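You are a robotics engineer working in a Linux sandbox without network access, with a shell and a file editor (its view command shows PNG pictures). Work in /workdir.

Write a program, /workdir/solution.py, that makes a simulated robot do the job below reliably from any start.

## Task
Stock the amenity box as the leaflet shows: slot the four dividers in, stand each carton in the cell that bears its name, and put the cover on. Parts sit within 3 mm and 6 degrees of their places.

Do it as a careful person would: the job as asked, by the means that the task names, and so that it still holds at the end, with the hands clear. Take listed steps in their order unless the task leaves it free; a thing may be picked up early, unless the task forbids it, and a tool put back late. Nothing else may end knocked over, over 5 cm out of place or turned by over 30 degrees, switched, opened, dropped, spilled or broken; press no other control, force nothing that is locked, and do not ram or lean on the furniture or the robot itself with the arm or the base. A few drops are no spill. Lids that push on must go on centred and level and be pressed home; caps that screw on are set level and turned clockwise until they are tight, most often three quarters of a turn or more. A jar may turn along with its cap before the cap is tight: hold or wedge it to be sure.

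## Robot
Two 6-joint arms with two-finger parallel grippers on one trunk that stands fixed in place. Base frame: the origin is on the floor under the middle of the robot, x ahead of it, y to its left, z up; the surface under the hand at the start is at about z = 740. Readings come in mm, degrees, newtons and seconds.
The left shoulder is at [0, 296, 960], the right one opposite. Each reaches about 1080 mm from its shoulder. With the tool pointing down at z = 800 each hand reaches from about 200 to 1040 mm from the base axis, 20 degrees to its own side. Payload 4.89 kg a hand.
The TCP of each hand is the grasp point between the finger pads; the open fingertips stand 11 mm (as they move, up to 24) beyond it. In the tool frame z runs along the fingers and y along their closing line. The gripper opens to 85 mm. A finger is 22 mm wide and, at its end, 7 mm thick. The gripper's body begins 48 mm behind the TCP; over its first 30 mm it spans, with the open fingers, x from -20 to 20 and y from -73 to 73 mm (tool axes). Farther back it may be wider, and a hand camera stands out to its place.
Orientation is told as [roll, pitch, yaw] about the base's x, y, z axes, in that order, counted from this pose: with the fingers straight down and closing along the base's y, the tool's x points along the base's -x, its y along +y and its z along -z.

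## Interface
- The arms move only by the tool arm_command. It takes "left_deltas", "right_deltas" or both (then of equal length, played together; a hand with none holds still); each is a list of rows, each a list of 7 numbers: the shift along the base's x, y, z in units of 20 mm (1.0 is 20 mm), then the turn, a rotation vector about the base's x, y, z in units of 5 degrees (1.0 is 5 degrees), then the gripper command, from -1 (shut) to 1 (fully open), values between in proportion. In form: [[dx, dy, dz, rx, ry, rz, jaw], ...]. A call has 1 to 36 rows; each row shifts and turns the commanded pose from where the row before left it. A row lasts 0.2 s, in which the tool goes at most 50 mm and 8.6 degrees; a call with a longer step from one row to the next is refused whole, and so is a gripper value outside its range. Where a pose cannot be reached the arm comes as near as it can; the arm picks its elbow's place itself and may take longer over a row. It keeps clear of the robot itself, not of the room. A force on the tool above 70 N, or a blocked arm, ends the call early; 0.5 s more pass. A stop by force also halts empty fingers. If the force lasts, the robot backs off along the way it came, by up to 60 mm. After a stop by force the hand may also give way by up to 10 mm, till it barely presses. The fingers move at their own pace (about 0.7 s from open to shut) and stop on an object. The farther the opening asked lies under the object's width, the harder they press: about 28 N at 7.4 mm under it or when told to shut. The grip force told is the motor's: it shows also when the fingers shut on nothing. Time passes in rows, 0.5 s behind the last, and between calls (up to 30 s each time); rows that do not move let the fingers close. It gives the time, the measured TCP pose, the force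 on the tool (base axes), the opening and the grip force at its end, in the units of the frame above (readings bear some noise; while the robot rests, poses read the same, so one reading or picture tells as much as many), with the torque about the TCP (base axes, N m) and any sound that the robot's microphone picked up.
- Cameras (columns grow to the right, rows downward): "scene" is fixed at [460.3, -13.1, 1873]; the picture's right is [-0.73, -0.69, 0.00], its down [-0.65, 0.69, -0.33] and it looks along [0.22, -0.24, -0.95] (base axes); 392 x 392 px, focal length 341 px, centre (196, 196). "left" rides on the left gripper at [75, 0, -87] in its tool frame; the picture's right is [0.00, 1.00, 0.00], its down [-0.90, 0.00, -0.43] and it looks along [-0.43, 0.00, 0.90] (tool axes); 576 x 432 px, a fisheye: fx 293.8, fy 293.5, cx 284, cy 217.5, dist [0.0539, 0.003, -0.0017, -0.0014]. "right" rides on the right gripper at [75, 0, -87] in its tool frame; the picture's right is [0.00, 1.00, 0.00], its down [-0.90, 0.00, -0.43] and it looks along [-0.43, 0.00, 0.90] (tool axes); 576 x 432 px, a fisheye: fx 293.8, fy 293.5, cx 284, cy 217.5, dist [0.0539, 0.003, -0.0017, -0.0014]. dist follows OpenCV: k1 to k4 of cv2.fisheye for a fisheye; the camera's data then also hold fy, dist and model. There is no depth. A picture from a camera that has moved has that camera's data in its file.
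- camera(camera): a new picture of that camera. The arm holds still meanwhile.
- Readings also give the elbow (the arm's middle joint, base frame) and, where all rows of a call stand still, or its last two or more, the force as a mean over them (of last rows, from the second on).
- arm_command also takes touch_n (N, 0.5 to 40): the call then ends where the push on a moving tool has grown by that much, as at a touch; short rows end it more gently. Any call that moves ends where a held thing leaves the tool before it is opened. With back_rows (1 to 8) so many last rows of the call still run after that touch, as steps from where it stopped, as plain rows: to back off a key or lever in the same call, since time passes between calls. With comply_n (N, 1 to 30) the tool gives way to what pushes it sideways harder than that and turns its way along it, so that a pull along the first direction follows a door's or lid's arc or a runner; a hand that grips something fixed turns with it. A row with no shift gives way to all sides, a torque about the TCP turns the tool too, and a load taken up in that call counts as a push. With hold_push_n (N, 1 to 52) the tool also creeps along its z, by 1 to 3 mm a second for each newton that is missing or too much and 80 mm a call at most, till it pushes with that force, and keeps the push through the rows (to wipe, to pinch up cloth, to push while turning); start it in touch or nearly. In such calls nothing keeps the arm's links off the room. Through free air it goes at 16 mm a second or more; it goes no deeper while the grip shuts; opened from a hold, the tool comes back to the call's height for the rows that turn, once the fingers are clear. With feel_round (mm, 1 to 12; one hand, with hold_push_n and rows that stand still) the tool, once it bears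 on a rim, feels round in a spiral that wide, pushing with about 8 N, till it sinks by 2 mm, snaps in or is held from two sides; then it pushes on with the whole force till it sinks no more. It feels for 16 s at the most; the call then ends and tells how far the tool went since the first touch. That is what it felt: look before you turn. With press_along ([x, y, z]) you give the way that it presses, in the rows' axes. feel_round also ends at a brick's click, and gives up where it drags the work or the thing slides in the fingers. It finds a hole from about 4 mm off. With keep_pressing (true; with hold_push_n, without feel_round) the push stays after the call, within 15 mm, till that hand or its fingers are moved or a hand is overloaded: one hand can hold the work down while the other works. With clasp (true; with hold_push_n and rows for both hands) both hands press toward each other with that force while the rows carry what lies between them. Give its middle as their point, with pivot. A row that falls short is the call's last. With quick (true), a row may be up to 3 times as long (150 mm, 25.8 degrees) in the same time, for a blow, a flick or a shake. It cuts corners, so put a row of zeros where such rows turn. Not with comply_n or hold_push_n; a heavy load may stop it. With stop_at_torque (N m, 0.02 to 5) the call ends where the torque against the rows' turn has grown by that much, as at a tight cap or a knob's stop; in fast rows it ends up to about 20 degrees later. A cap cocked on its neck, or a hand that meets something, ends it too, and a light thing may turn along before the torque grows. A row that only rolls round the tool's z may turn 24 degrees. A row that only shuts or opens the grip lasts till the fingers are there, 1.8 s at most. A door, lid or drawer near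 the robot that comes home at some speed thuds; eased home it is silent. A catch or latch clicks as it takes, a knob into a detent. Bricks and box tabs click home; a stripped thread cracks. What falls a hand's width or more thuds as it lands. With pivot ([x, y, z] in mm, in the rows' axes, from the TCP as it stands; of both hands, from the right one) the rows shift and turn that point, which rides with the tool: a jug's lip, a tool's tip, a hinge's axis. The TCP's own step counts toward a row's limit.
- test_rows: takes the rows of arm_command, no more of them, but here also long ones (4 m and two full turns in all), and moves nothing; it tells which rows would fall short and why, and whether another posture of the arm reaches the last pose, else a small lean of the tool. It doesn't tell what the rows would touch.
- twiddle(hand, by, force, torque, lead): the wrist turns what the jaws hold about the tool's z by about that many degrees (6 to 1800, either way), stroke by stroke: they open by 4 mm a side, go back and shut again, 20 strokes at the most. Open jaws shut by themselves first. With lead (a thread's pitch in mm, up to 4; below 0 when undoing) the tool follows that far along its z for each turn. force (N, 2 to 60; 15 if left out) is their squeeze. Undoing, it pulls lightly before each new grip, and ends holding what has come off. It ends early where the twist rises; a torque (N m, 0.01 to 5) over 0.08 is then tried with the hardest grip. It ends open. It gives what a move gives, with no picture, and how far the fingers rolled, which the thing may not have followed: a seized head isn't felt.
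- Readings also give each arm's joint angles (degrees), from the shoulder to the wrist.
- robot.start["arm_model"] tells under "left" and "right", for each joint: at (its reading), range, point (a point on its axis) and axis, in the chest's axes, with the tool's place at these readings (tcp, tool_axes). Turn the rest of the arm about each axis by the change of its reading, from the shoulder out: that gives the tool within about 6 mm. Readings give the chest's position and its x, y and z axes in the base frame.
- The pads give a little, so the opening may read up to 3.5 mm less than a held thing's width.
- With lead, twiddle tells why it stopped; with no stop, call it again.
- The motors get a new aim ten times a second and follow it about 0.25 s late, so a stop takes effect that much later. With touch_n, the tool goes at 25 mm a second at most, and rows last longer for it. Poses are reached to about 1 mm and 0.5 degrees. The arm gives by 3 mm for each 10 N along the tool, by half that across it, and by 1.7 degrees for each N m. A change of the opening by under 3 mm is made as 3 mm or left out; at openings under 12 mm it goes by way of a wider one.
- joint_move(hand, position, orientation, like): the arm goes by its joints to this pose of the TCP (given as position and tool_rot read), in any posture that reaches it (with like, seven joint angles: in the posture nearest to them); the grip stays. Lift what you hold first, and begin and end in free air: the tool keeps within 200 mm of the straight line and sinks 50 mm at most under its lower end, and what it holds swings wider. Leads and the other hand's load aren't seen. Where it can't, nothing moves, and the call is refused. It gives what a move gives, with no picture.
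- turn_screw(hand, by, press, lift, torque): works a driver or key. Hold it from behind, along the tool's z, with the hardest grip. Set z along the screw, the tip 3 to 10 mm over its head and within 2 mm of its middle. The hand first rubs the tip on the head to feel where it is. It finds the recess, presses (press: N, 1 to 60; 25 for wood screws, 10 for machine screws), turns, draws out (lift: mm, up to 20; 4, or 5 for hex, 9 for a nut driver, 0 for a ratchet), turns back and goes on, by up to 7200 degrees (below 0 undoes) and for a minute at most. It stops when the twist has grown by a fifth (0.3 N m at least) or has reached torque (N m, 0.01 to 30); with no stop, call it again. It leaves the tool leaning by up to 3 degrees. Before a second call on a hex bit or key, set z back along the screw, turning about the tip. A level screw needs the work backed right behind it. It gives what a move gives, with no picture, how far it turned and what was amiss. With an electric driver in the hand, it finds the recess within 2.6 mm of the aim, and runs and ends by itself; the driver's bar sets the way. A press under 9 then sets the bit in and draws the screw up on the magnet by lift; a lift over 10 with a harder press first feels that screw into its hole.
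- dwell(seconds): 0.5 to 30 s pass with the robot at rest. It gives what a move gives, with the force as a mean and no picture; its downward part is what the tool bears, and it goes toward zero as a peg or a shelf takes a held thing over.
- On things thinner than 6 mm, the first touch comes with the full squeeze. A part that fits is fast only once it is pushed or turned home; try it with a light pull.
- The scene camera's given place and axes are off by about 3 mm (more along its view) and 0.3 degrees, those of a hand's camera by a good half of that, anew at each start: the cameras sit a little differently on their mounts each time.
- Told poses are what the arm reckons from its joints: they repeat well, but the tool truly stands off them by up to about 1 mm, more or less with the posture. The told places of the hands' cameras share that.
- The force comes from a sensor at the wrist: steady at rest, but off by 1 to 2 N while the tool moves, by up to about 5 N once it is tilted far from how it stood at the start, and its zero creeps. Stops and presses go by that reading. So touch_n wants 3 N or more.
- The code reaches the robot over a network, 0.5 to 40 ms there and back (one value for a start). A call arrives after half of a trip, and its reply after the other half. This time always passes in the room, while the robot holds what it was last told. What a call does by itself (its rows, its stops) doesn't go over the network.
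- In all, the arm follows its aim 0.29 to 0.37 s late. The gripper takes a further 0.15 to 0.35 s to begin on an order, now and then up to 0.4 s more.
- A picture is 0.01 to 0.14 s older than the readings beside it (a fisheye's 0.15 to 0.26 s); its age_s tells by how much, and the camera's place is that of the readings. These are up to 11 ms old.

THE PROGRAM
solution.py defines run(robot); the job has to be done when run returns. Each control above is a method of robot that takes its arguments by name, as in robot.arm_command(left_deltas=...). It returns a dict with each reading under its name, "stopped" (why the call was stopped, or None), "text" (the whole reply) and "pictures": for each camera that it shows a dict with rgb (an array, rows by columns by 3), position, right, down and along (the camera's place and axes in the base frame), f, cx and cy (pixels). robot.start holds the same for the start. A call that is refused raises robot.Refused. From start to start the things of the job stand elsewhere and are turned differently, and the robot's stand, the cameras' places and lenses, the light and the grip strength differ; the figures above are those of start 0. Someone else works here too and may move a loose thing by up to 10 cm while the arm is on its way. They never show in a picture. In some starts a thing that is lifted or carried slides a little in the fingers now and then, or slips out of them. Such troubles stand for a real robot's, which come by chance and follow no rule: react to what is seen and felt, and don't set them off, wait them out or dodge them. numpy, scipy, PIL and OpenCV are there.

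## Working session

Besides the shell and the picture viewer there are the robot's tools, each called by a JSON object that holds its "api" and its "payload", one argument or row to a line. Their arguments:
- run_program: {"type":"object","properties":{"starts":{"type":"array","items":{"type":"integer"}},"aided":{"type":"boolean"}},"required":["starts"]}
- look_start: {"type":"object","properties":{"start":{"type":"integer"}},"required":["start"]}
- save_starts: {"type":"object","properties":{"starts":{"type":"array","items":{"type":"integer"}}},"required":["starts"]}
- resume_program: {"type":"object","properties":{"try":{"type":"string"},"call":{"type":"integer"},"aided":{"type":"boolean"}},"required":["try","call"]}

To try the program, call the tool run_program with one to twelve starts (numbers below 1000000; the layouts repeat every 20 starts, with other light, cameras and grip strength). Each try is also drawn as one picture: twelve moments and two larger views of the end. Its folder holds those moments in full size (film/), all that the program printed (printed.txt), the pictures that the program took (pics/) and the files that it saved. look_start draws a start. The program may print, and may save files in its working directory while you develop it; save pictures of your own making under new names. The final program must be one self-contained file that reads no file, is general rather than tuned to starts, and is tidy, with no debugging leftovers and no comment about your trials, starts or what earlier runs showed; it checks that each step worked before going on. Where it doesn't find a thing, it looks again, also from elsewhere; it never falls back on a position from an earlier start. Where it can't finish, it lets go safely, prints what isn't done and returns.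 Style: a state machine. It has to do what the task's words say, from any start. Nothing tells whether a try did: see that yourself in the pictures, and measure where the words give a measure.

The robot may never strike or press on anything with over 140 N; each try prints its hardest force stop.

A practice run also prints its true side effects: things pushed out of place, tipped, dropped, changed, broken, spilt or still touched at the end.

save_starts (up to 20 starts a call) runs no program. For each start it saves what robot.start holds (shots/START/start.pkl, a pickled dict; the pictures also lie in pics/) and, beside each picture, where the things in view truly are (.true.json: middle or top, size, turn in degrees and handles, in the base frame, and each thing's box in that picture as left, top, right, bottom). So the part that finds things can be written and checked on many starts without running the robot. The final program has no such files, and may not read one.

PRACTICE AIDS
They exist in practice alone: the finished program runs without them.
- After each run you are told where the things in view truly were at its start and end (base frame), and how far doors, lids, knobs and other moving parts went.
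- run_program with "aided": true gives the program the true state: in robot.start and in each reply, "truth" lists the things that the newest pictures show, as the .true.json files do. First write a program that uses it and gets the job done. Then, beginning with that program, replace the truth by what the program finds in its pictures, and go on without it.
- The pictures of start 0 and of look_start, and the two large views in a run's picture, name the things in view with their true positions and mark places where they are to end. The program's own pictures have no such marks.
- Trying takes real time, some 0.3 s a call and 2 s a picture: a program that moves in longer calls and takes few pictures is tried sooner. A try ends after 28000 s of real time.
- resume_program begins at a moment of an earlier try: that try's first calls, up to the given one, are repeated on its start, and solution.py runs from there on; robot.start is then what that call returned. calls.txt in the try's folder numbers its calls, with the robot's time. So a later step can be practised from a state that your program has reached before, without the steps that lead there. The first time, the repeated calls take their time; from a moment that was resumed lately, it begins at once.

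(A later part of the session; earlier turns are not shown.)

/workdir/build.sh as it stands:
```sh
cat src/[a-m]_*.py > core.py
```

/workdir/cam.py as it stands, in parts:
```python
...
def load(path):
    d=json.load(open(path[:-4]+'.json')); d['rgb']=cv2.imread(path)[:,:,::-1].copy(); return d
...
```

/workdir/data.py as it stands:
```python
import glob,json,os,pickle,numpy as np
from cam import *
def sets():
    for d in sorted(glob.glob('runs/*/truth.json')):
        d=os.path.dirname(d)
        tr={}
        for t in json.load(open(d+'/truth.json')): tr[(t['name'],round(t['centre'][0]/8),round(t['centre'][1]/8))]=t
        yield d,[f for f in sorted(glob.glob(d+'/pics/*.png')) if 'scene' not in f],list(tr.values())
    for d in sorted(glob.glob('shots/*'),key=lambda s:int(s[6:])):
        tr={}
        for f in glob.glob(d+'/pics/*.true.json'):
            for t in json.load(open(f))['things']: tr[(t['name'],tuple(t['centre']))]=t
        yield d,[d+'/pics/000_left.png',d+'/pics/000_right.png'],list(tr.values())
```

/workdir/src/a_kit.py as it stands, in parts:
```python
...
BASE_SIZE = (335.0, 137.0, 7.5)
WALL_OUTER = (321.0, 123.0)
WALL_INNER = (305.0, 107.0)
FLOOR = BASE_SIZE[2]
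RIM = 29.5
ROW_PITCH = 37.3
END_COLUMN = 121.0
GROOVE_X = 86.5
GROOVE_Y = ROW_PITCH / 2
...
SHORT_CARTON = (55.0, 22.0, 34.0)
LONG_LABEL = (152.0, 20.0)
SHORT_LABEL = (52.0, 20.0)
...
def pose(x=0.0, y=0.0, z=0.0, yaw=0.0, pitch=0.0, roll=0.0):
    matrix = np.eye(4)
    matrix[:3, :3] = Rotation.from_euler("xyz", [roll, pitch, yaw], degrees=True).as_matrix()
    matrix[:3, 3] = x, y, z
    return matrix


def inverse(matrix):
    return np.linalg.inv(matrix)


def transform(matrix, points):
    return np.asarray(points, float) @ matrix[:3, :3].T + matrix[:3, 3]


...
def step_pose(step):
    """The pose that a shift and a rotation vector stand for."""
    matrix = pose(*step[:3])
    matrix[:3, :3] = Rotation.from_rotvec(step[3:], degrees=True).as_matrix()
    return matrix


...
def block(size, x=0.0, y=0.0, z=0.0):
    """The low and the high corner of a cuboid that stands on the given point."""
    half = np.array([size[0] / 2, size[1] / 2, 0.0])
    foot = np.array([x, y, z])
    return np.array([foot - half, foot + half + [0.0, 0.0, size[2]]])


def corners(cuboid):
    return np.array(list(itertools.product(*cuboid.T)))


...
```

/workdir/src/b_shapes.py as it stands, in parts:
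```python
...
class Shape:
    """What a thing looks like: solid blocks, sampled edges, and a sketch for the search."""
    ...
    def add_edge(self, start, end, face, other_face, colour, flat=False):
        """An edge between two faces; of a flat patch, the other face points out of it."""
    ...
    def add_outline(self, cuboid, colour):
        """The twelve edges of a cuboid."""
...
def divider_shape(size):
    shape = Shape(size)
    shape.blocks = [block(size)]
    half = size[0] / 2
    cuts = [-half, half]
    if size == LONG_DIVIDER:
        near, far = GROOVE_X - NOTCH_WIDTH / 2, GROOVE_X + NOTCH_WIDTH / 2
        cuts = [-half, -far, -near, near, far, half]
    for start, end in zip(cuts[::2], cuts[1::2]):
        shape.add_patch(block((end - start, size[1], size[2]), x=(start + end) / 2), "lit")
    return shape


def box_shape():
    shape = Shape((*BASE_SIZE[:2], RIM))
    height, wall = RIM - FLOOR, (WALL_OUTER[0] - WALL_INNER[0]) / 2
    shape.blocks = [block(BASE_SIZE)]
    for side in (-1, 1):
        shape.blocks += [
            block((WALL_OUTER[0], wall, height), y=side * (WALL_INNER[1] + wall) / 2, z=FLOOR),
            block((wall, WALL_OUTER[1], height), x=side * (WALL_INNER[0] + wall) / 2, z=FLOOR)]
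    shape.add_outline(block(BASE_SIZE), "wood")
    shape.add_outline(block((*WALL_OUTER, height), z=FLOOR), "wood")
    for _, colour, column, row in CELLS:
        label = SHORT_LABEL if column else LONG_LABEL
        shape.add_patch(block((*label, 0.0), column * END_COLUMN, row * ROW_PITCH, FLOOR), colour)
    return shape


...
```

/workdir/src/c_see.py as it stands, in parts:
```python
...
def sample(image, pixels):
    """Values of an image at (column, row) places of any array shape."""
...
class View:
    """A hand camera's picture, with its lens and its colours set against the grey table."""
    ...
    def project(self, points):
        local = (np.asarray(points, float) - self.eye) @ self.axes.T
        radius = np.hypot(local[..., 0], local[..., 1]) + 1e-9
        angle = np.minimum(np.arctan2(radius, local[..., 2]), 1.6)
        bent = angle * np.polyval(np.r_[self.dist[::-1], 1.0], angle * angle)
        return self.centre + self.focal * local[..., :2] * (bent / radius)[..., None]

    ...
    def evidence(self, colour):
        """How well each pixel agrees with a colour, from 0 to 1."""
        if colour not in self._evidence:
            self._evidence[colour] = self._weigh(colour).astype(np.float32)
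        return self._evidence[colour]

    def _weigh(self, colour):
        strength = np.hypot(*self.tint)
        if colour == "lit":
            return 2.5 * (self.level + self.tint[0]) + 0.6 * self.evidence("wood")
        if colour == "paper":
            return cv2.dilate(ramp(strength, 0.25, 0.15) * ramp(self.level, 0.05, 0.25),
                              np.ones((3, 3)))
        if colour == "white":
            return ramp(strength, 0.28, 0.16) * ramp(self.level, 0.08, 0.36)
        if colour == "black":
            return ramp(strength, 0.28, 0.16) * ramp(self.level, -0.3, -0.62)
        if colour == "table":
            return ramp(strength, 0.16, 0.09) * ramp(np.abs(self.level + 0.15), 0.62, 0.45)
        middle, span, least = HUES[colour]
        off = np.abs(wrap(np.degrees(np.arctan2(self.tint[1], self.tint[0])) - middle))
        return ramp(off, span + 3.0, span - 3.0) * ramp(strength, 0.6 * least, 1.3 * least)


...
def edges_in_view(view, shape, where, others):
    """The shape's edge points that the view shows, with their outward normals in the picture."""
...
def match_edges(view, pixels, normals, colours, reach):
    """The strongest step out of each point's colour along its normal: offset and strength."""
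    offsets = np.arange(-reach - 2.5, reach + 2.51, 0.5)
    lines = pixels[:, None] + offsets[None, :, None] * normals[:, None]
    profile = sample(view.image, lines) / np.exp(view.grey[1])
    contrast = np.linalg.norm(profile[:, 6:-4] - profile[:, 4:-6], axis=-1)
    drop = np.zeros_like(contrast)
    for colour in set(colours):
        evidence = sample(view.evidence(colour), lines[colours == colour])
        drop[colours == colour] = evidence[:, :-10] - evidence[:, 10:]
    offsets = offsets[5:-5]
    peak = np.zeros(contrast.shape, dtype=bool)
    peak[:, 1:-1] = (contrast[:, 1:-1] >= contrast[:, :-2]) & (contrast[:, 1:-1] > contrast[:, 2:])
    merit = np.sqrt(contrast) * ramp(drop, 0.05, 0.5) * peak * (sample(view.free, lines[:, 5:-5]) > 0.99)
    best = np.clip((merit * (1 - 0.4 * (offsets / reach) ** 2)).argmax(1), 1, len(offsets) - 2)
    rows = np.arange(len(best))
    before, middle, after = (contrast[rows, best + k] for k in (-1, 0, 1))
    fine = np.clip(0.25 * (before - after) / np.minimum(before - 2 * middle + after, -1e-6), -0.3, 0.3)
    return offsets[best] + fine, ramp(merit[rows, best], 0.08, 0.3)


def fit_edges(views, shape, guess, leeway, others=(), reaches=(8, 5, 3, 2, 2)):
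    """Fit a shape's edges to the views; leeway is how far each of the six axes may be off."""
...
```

View /workdir/v/m.png

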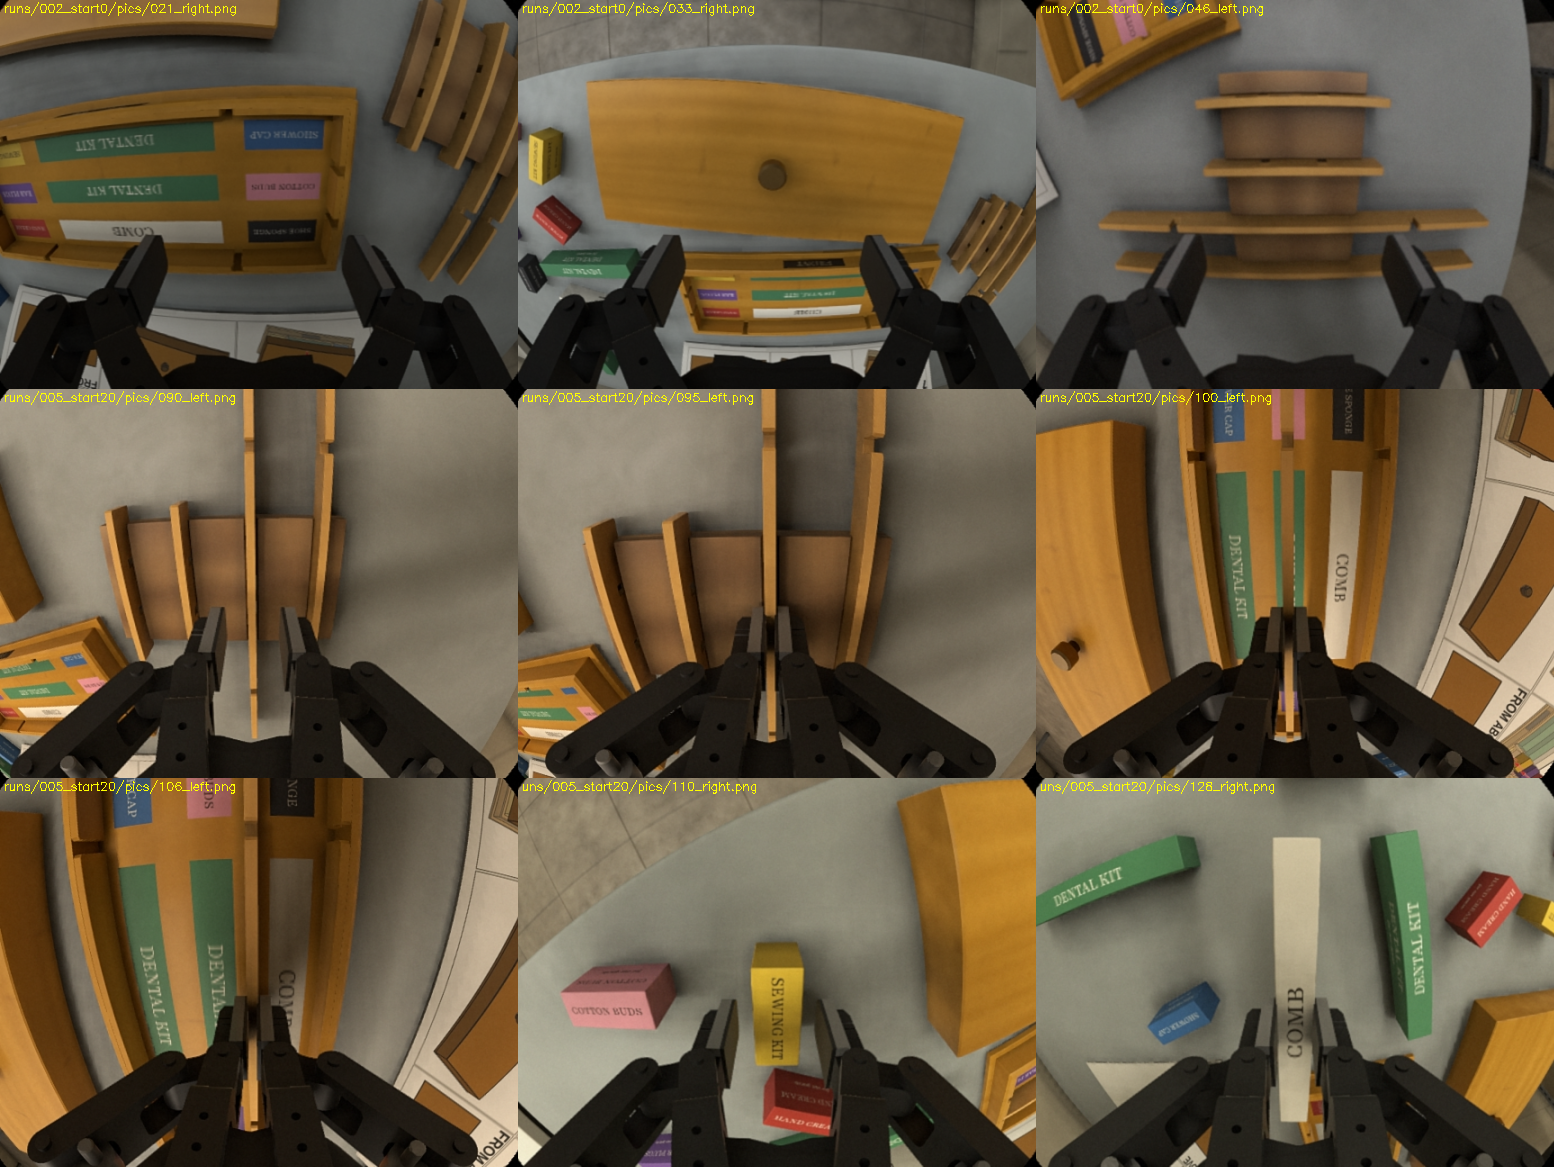

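```bash
cd /workdir && sh build.sh && cat > dbg.py <<'E'
import numpy as np, cv2, json, core as S
from cam import load
def mkview(f,w=85.2,grey=None):
    c=load(f)
    if 'dist' in c: c['dist']=np.array(c['dist'])
    v=S.View(c,w,grey); v.rgb=c['rgb']; return v
def draw(view,shape,P,others=(),sc=2,im=None,reach=2):
    if im is None: im=cv2.resize(view.rgb[:,:,::-1],None,fx=sc,fy=sc,interpolation=cv2.INTER_CUBIC)
    pts,px,n,col=S.edges_in_view(view,shape,P,others)
    if len(pts)<1: return im
    miss,w=S.match_edges(view,px,n,col,reach)
    for p,m,ww in zip(px,miss,w):
        c=(0,255,0) if abs(m)<1 and ww>0.2 else ((0,0,255) if ww>0.2 else (255,0,255))
        q=(p+0.5)*sc-0.5
        cv2.circle(im,(int(round(q[0]*16)),int(round(q[1]*16))),12,c,-1,cv2.LINE_AA,4)
    return im
def show(P): 
    from scipy.spatial.transform import Rotation as R
    return np.round(np.r_[P[:3,3],R.from_matrix(P[:3,:3]).as_euler('xyz',degrees=True)],2).tolist()
E
cat > t1.py <<'E'
from dbg import *
import time
Q='runs/002_start0/pics/';P='runs/005_start20/pics/'
B=S.pose(786,-70,740,-89)
sh=S.box_shape()
ims=[]
for f,w in [(Q+'%03d_right.png'%i,85.2) for i in (17,19,21,23,26,28,30)]+[(P+'100_left.png',4.9),(P+'102_left.png',4.9)]:
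    v=mkview(f,w); t=time.time()
    r=S.fit_edges([v],sh,B,[5,5,3,.3,.3,3])
    print(f[-14:],show(v.hand),show(r.pose),round(r.support,2),r.count,r.spread.round(2),round(time.time()-t,2))
    ims.append(draw(v,sh,r.pose))
cv2.imwrite('v/m.png',np.vstack([np.hstack(ims[1:3]),np.hstack([ims[4],ims[7]])]))
E
python3 t1.py
```

```text
/017_right.png [786.3, -69.31, 880.64, 0.11, 0.2, -0.07] [788.06, -70.32, 739.18, -0.04, 0.02, -88.76] 0.82 1014 [0.14 0.05 0.11 0.14 0.09 0.03] 0.13
/019_right.png [785.68, -170.34, 829.96, -0.05, -0.12, -0.05] [787.19, -73.3, 739.26, -0.28, -0.27, -88.8] 0.79 889 [0.1  0.05 0.11 0.13 0.07 0.03] 0.1
/021_right.png [785.84, 31.29, 829.72, -0.23, -0.09, -0.04] [787.05, -70.7, 740.0, -0.38, 0.16, -88.75] 0.77 833 [0.09 0.06 0.12 0.14 0.08 0.03] 0.1
/023_right.png [795.81, -53.66, 888.31, 0.44, 20.6, -0.04] [785.8, -71.65, 739.83, -0.11, 0.03, -88.75] 0.84 931 [0.15 0.04 0.13 0.18 0.12 0.03] 0.08
/026_right.png [785.2, -170.19, 830.52, -0.15, 0.06, 89.87] [787.47, -70.16, 740.54, 0.02, 0.11, -88.7] 0.86 800 [0.09 0.05 0.12 0.2  0.07 0.03] 0.08
/028_right.png [785.97, -70.91, 831.8, -0.07, 0.07, 90.26] [786.91, -69.87, 740.07, -0.05, 0.03, -88.83] 0.95 892 [0.12 0.03 0.09 0.18 0.06 0.02] 0.09
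/030_right.png [785.53, 31.25, 829.19, 0.07, 0.16, 89.75] [786.87, -68.52, 739.29, -0.04, 0.17, -88.77] 0.99 597 [0.15 0.05 0.17 0.18 0.11 0.04] 0.07
s/100_left.png [785.6, -69.67, 829.38, 0.18, 0.4, -89.13] [784.43, -71.92, 736.41, 0.09, 0.18, -88.77] 0.82 454 [0.13 0.05 0.13 0.26 0.09 0.04] 0.08
s/102_left.png [804.72, -70.03, 804.23, -0.01, -0.1, -88.91] [784.26, -70.96, 736.84, 0.52, 0.27, -88.62] 0.77 417 [0.12 0.05 0.13 0.17 0.11 0.05] 0.08
```

View /workdir/v/m.png

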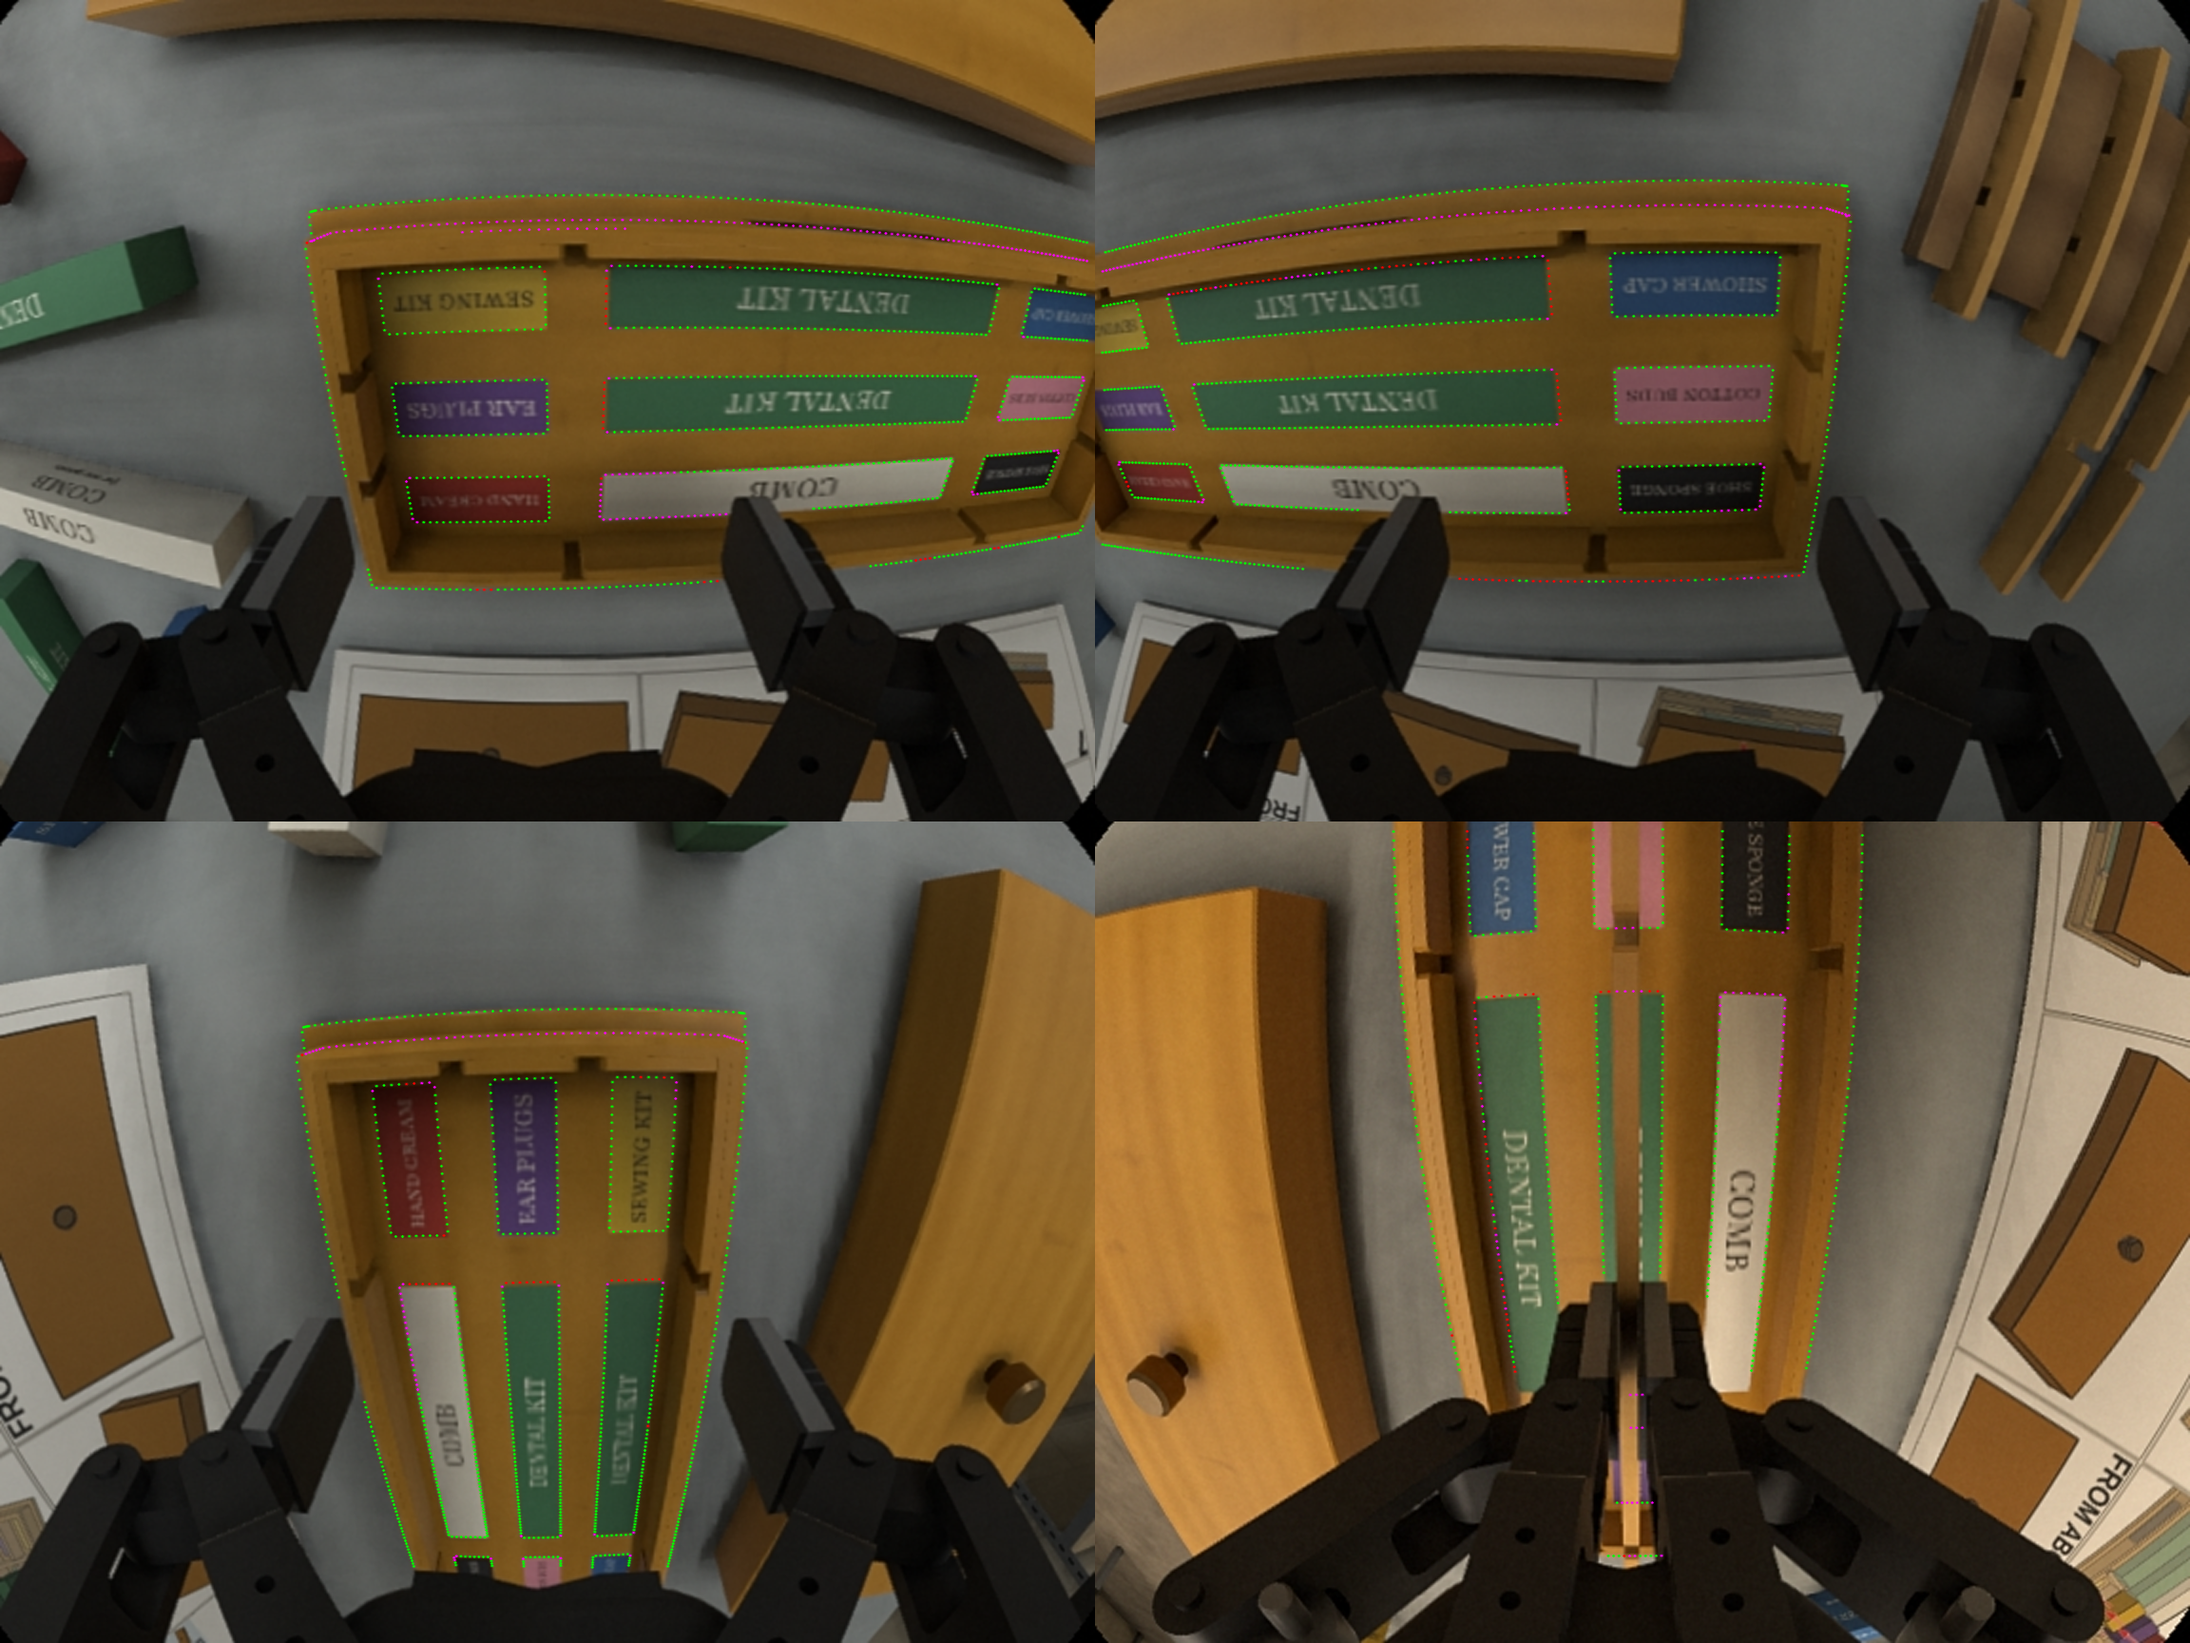

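```bash
cd /workdir && cat > t2.py <<'E'
from dbg import *
Q='runs/002_start0/pics/';P='runs/005_start20/pics/'
B=S.pose(786,-70,740,-89)
views=[mkview(f,w) for f,w in [(Q+'%03d_right.png'%i,85.2) for i in (17,19,21,23,26,28,30)]+[(P+'100_left.png',4.9),(P+'102_left.png',4.9)]]
names='bw bh ox oy rim pitch endc ll lw sl'.split()
p=np.array([137,7.5,321.01,123.01,29.5,37.3,121,152,20.01,52.01])
def mk(p):
    S.BASE_SIZE=(335.0,p[0],p[1]);S.FLOOR=p[1];S.WALL_OUTER=(p[2],p[3]);S.RIM=p[4];S.ROW_PITCH=p[5];S.END_COLUMN=p[6];S.LONG_LABEL=(p[7],p[8]);S.SHORT_LABEL=(p[9],p[8])
    return S.box_shape()
poses=[B]*len(views)
for it in range(5):
    sh=mk(p); dp=[]
    for k in range(len(p)):
        q=p.copy();q[k]+=1e-4;dp.append((mk(q).points-sh.points)/1e-4)
    sh=mk(p);dp=np.array(dp)
    J=[];r=[];W=[]
    for i,v in enumerate(views):
        poses[i]=S.fit_edges([v],sh,poses[i],[5,5,5,2,2,3]).pose
        pts,px,n,col=S.edges_in_view(v,sh,poses[i],())
        idx=[np.argmin(np.abs(sh.points-a).sum(1)) for a in pts]
        m,w=S.match_edges(v,px,n,col,3)
        j=np.zeros((len(pts),len(p)+6*len(views)))
        for k in range(len(p)): j[:,k]=np.sum((v.project(S.transform(poses[i],pts+0.01*dp[k][idx]))-px)*n,1)/0.01
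        for k in range(6): j[:,len(p)+6*i+k]=np.sum((v.project(S.transform(poses[i]@S.step_pose(0.01*np.eye(6)[k]),pts))-px)*n,1)/0.01
        J.append(j);r.append(m);W.append(w)
    J,r,W=map(np.concatenate,(J,r,W));x=np.zeros(J.shape[1])
    for s in (2,1,.7,.7):
        t=W/(1+((r-J@x)/s)**2)**2
        N=J.T@(t[:,None]*J)+1e-2*np.eye(J.shape[1]);x=np.linalg.solve(N,J.T@(t*r))
    p=p+x[:len(p)]
    print(dict(zip(names,p.round(2).tolist())),np.sqrt((t*(r-J@x)**2).sum()/t.sum()))
print(np.sqrt(np.diag(np.linalg.inv(N)))[:len(p)].round(2))
for P_ in poses: print(show(P_))
E
python3 t2.py
```

```text
{'bw': 136.86, 'bh': 6.94, 'ox': 322.29, 'oy': 123.84, 'rim': 26.97, 'pitch': 37.02, 'endc': 120.7, 'll': 150.19, 'lw': 19.94, 'sl': 52.05} 0.20890293208760202
{'bw': 136.88, 'bh': 6.38, 'ox': 322.32, 'oy': 123.84, 'rim': 26.39, 'pitch': 37.03, 'endc': 120.69, 'll': 150.16, 'lw': 19.95, 'sl': 52.05} 0.2108725028290161
{'bw': 136.89, 'bh': 6.1, 'ox': 322.34, 'oy': 123.86, 'rim': 26.07, 'pitch': 37.03, 'endc': 120.68, 'll': 150.17, 'lw': 19.95, 'sl': 52.04} 0.2108138408606002
{'bw': 136.87, 'bh': 6.12, 'ox': 322.33, 'oy': 123.85, 'rim': 26.11, 'pitch': 37.02, 'endc': 120.68, 'll': 150.17, 'lw': 19.95, 'sl': 52.05} 0.21067641030713055
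{'bw': 136.89, 'bh': 6.05, 'ox': 322.38, 'oy': 123.87, 'rim': 26.01, 'pitch': 37.03, 'endc': 120.7, 'll': 150.18, 'lw': 19.95, 'sl': 52.05} 0.21081749451872878
[0.14 1.62 0.31 0.17 1.64 0.04 0.1  0.16 0.03 0.1 ]
[787.8, -70.33, 741.63, 0.35, -0.0, -88.76]
[786.99, -73.43, 741.24, 0.29, -0.26, -88.78]
[786.88, -70.56, 741.86, 0.11, 0.02, -88.78]
[785.73, -71.53, 742.21, 0.1, -0.09, -88.76]
[787.45, -70.34, 742.67, 0.07, 0.08, -88.7]
[786.91, -70.26, 742.45, 0.1, 0.03, -88.82]
[786.85, -68.33, 741.74, -0.0, 0.14, -88.78]
[784.42, -71.65, 738.82, 0.6, 0.18, -88.78]
[784.2, -70.72, 739.08, 0.15, 0.28, -88.62]
```

```bash
cd /workdir && cat >> t2.py <<'E'
def rectp(v,P,z,xr,yr,res):
    u=np.arange(xr[0],xr[1],res);w=np.arange(yr[1],yr[0],-res);U,V=np.meshgrid(u,w)
    px=v.project(S.transform(P,np.stack([U,V,np.full_like(U,z)],-1))).astype(np.float32)
    im=cv2.remap(v.rgb[:,:,::-1],px[...,0],px[...,1],cv2.INTER_CUBIC)
    im=np.clip((im.astype(float)-im.min())*255/(np.percentile(im,99)-im.min()),0,255).astype(np.uint8)
    for x in range(int(np.ceil(xr[0]/5))*5,int(xr[1]),5):
        X=int(round((x-xr[0])/res));cv2.putText(im,str(x),(X-10,12),0,0.35,(255,255,0),1)
        for y in range(int(np.ceil(yr[0]/5))*5,int(yr[1]),5):
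            Y=int(round((yr[1]-y)/res));im[max(Y-1,0):Y+1,max(X-1,0):X+1]=(255,255,0)
    for y in range(int(np.ceil(yr[0]/5))*5,int(yr[1]),5):
        cv2.putText(im,str(y),(2,int(round((yr[1]-y)/res))+4),0,0.35,(255,255,0),1)
    return im
z=p[4]
a=[rectp(views[4],poses[4],z,(135,175),(-30,30),0.08),rectp(views[5],poses[5],z,(66,106),(10,70),0.08),rectp(views[1],poses[1],z,(66,106),(-70,-10),0.08),rectp(views[1],poses[1],z,(135,175),(-70,-10),0.08)]
cv2.imwrite('v/m.png',np.hstack(a))
E
python3 t2.py >/dev/null; grep -n -i "divider" runs/005_start20/printed.txt | head
```

```text
(no output)
```

View /workdir/v/m.png

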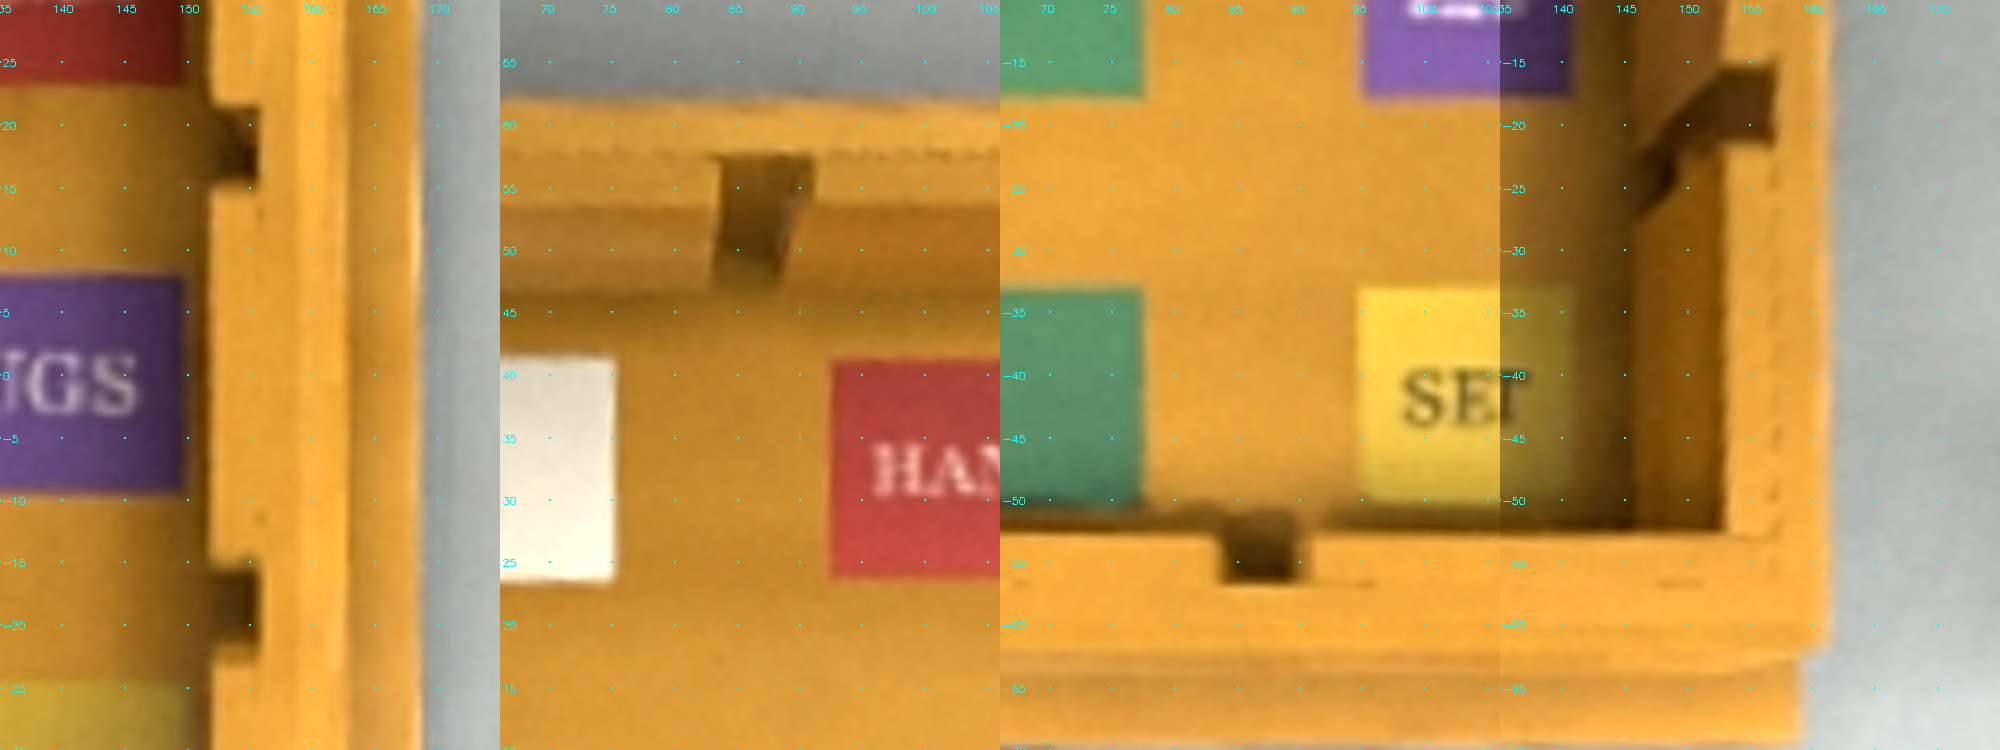

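```bash
cd /workdir && python3 - <<'E'
import re
s=open('src/a_kit.py').read()
s=s.replace('WALL_OUTER = (321.0, 123.0)','WALL_OUTER = (322.2, 123.8)').replace('WALL_INNER = (305.0, 107.0)','WALL_INNER = (304.0, 106.0)')
s=s.replace('ROW_PITCH = 37.3','ROW_PITCH = 37.0').replace('END_COLUMN = 121.0','END_COLUMN = 120.7').replace('GROOVE_X = 86.5','GROOVE_X = 87.0').replace('LONG_LABEL = (152.0, 20.0)','LONG_LABEL = (150.0, 20.0)')
s=s.replace('RIM = 29.5\n','RIM = 29.5\nRIM_CHAMFER = 2.0\n')
open('src/a_kit.py','w').write(s)
s=open('src/b_shapes.py').read()
s=s.replace('shape.add_outline(block((*WALL_OUTER, height), z=FLOOR), "wood")','shape.add_outline(block((*WALL_OUTER, height - RIM_CHAMFER), z=FLOOR), "wood")')
s=s.replace('x=(start + end) / 2), "lit")','x=(start + end) / 2), "wood lit")')
open('src/b_shapes.py','w').write(s)
s=open('src/c_see.py').read()
s=s.replace('''        evidence = sample(view.evidence(colour), lines[colours == colour])
        drop[colours == colour] = evidence[:, :-10] - evidence[:, 10:]
''','''        cues = np.array([sample(view.evidence(cue), lines[colours == colour])
                         for cue in colour.split()])
        drop[colours == colour] = (cues[..., :-10] - cues[..., 10:]).max(0)
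''').replace('return 2.5 * (self.level + self.tint[0]) + 0.6 * self.evidence("wood")','return 2.5 * (self.level + self.tint[0])')
open('src/c_see.py','w').write(s)
E
sh build.sh; cat > t3.py <<'E'
from dbg import *
P='runs/005_start20/pics/'
sh=S.divider_shape(S.LONG_DIVIDER)
ims=[]
for n in (95,97,100,102):
    v=mkview(P+'%03d_left.png'%n,4.9)
    g=v.hand@S.pose(z=745-781-3)
    r=S.fit_edges([v],sh,g,[6,2,2,.3,2,1],reaches=(10,6,3,2,2))
    print(n,show(v.hand),show(S.inverse(v.hand)@r.pose),round(r.support,2),r.count,r.spread.round(2))
    ims.append(draw(v,sh,r.pose,sc=3)[:,690:1050])
v=mkview('runs/007_start100/pics/'+sorted(__import__('os').listdir('runs/007_start100/pics'))[-1])
im=cv2.resize(v.rgb[:,:,::-1],None,fx=3,fy=3,interpolation=cv2.INTER_CUBIC)
im=(255*(im/255.)**0.5).astype(np.uint8)
for side in (-1,1):
  for p in S.corners(np.array([[-11,side*42.6,-11],[11,side*49.6,25]])):
    q=(v.project(S.transform(v.hand,p))+.5)*3-.5; cv2.circle(im,(int(q[0]),int(q[1])),2,(0,255,0),-1)
cv2.imwrite('v/m.png',np.hstack(ims+[np.vstack([im[648:,200:700],im[648:,1030:1530]])]))
E
python3 t3.py
```

```text
95 [715.05, 227.89, 780.37, -0.05, -0.13, -14.9] [0.65, -1.64, -38.37, 0.02, 1.25, 0.18] 0.93 124 [0.2  0.13 0.93 0.3  0.67 0.05]
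97 [715.62, 228.26, 861.05, -0.06, -0.11, -14.91] [0.56, -1.74, -39.62, 0.02, 0.29, 0.13] 0.92 124 [0.15 0.13 0.94 0.3  0.71 0.05]
100 [785.6, -69.67, 829.38, 0.18, 0.4, -89.13] [1.43, -1.67, -39.39, 0.01, -0.48, 0.16] 0.91 120 [0.2  0.13 1.04 0.3  0.78 0.05]
102 [804.72, -70.03, 804.23, -0.01, -0.1, -88.91] [1.56, 0.31, -38.85, -0.01, 0.49, -1.27] 0.39 47 [3.66 0.18 1.8  0.3  1.61 0.11]
```

View /workdir/v/m.png

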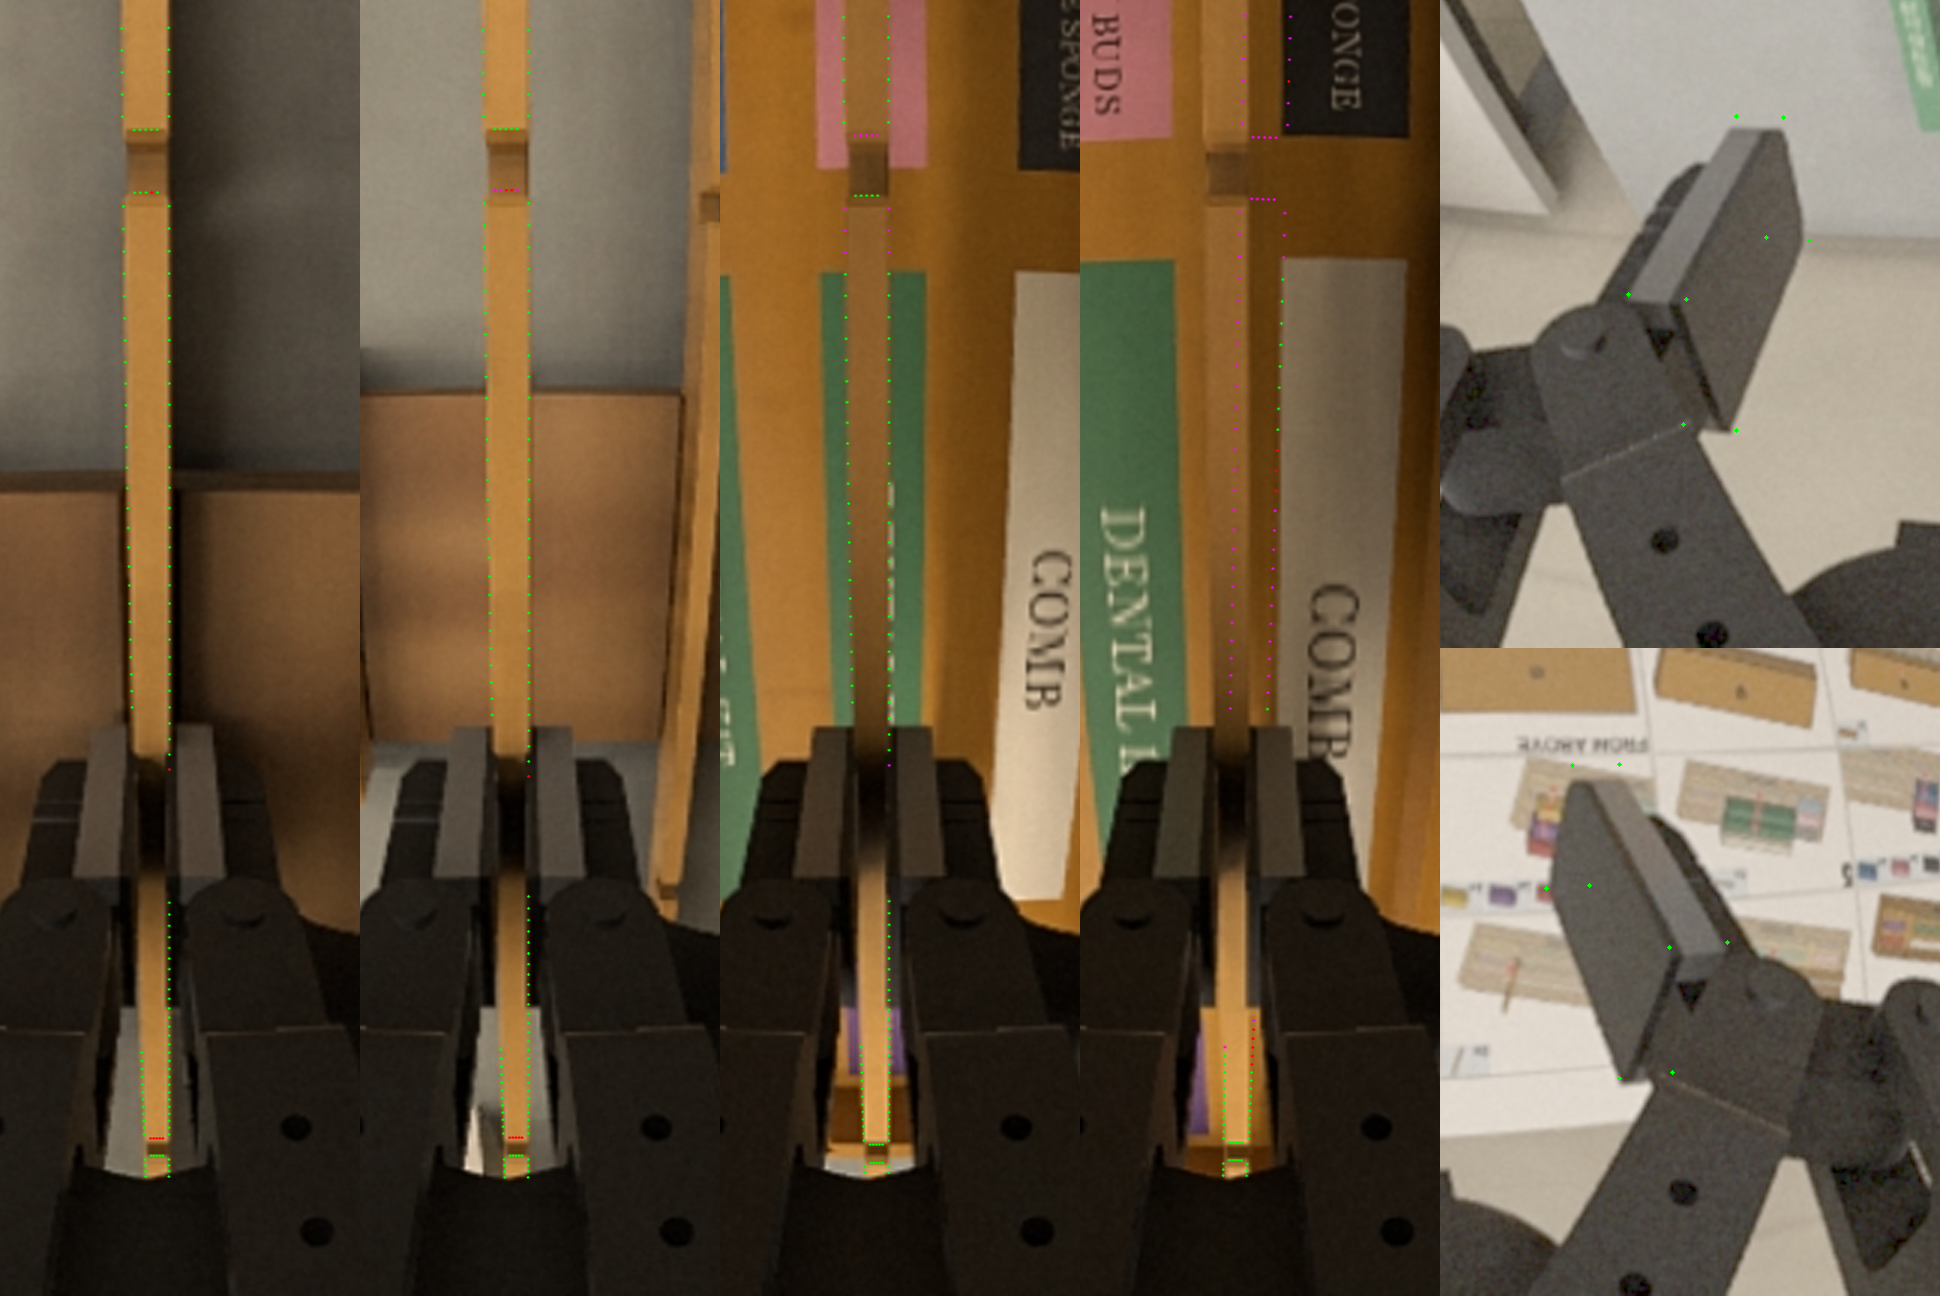

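```bash
cd /workdir && cat > t4.py <<'E'
from dbg import *
from data import sets
import sys
def finger_shape(h=42.6,tip=-11.0,d=11.0):
    sh=S.Shape((22,100,36))
    for s in (-1,1):
        y=s*h
        sh.add_edge((-d,y+s*0.5,tip),(-d,y+s*6,tip),(-1,0,0),(0,0,-1),'black')
        sh.add_edge((-d+2,y,tip),(d-2,y,tip),(0,-s,0),(0,0,-1),'black')
        sh.add_edge((d,y,tip+3),(d,y,tip+33),(0,-s,0),(1,0,0),'black')
    return sh
sh=finger_shape()
E=[];ims=[]
for d,fs,tr in sets():
    out={'left':[],'right':[]}
    for f in fs:
        v=mkview(f); v.free[:]=1
        r=S.fit_edges([v],sh,v.hand,[4,4,4,.01,.01,.01],reaches=(12,8,4,2,2))
        e=(S.inverse(v.hand)@r.pose)[:3,3]
        out['left' if 'left' in f else 'right'].append(np.r_[e,r.support])
        if len(ims)<6 and '000' not in f: ims.append(draw(v,sh,r.pose,sc=2)[480:760,200:940])
    print(d[-4:],*[' '.join(str(o.round(1).tolist()) for o in out[k])+' |' for k in out]) if 'runs' in d else 0
    for k in out:
        o=max(out[k],key=lambda o:o[3])
        if o[3]>0.8:E.append(o)
E=np.array(E);print(len(E),E.mean(0),E.std(0))
cv2.imwrite('v/m.png',np.vstack([np.hstack(ims[i:i+2]) for i in (0,2,4)]))
E
python3 t4.py
```

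```text
t100 [0.1, 1.3, -3.0, 0.6] [0.0, 1.3, -3.1, 0.8] [0.1, 1.3, -3.1, 0.8] | [-0.3, -0.4, -0.1, 0.8] [-0.4, -0.4, 3.4, 0.7] [-0.4, -0.4, -0.2, 0.8] |
t101 [-2.2, 0.8, 1.3, 0.8] [-2.0, 0.9, 4.7, 0.6] [-2.0, 0.8, 4.8, 0.7] | [-2.5, -0.9, 5.5, 0.7] [-1.2, -0.2, 3.8, 0.6] [-2.5, -0.9, 2.2, 0.8] |
t102 [0.5, -1.4, 2.6, 0.6] [0.6, -1.3, 5.6, 0.7] [0.6, -1.4, 5.7, 0.7] | [0.5, -1.2, 1.3, 0.8] [0.5, -1.2, 1.5, 0.7] [0.5, -1.3, 5.0, 0.7] |
t103 [0.9, -0.2, -0.8, 0.8] [0.8, -0.2, -0.9, 0.8] [0.9, -0.1, 2.4, 0.7] | [1.2, 0.6, -2.9, 0.8] [1.2, 0.7, 0.9, 0.7] [1.2, 0.7, 0.7, 0.7] |
t104 [-1.5, -0.4, 1.5, 0.8] [-1.5, -0.3, 5.1, 0.7] [-1.5, -0.3, 1.5, 0.8] | [-1.4, -0.8, 1.0, 0.8] [-1.4, -0.8, 0.9, 0.8] [-1.3, -0.8, 1.0, 0.8] |
t105 [-0.7, 0.9, 2.2, 0.7] [-0.7, 0.9, 5.4, 0.7] [-0.7, 0.9, 5.6, 0.8] | [1.1, -1.4, 0.9, 0.7] [2.6, -0.7, -1.2, 0.5] [1.1, -1.4, -2.9, 0.8] |
t106 [0.2, -0.1, 3.1, 0.6] [0.2, -0.1, 3.4, 0.7] [0.2, -0.1, 3.4, 0.7] | [0.3, 0.3, 2.2, 0.7] [1.8, 1.0, 0.1, 0.6] [0.4, 0.3, 2.3, 0.7] |
t107 [0.4, -0.2, -4.9, 0.8] [0.4, -0.2, -4.9, 0.8] [0.4, -0.1, -1.6, 0.7] | [-0.8, 0.9, 1.0, 0.8] [0.7, 1.6, 2.6, 0.6] [-0.9, 0.9, 0.9, 0.8] |
t108 [2.0, 1.0, 1.0, 0.8] [2.0, 1.0, 4.6, 0.7] [2.1, 1.0, 4.5, 0.6] | [1.0, 1.2, 2.3, 0.7] [0.9, 1.2, -1.3, 0.8] [0.9, 1.2, -1.3, 0.8] |
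t109 [-3.0, 1.8, 4.9, 0.8] [-3.0, 1.9, 4.8, 0.7] [-3.1, 1.9, 4.8, 0.8] | [0.9, -1.2, 1.4, 0.7] [0.8, -1.2, 1.4, 0.7] [0.8, -1.2, 1.4, 0.7] |
2 [ 0.20427632  1.43591576 -0.37636205  0.8125    ] [0.96603835 0.81204602 2.52439793 0.        ]
```

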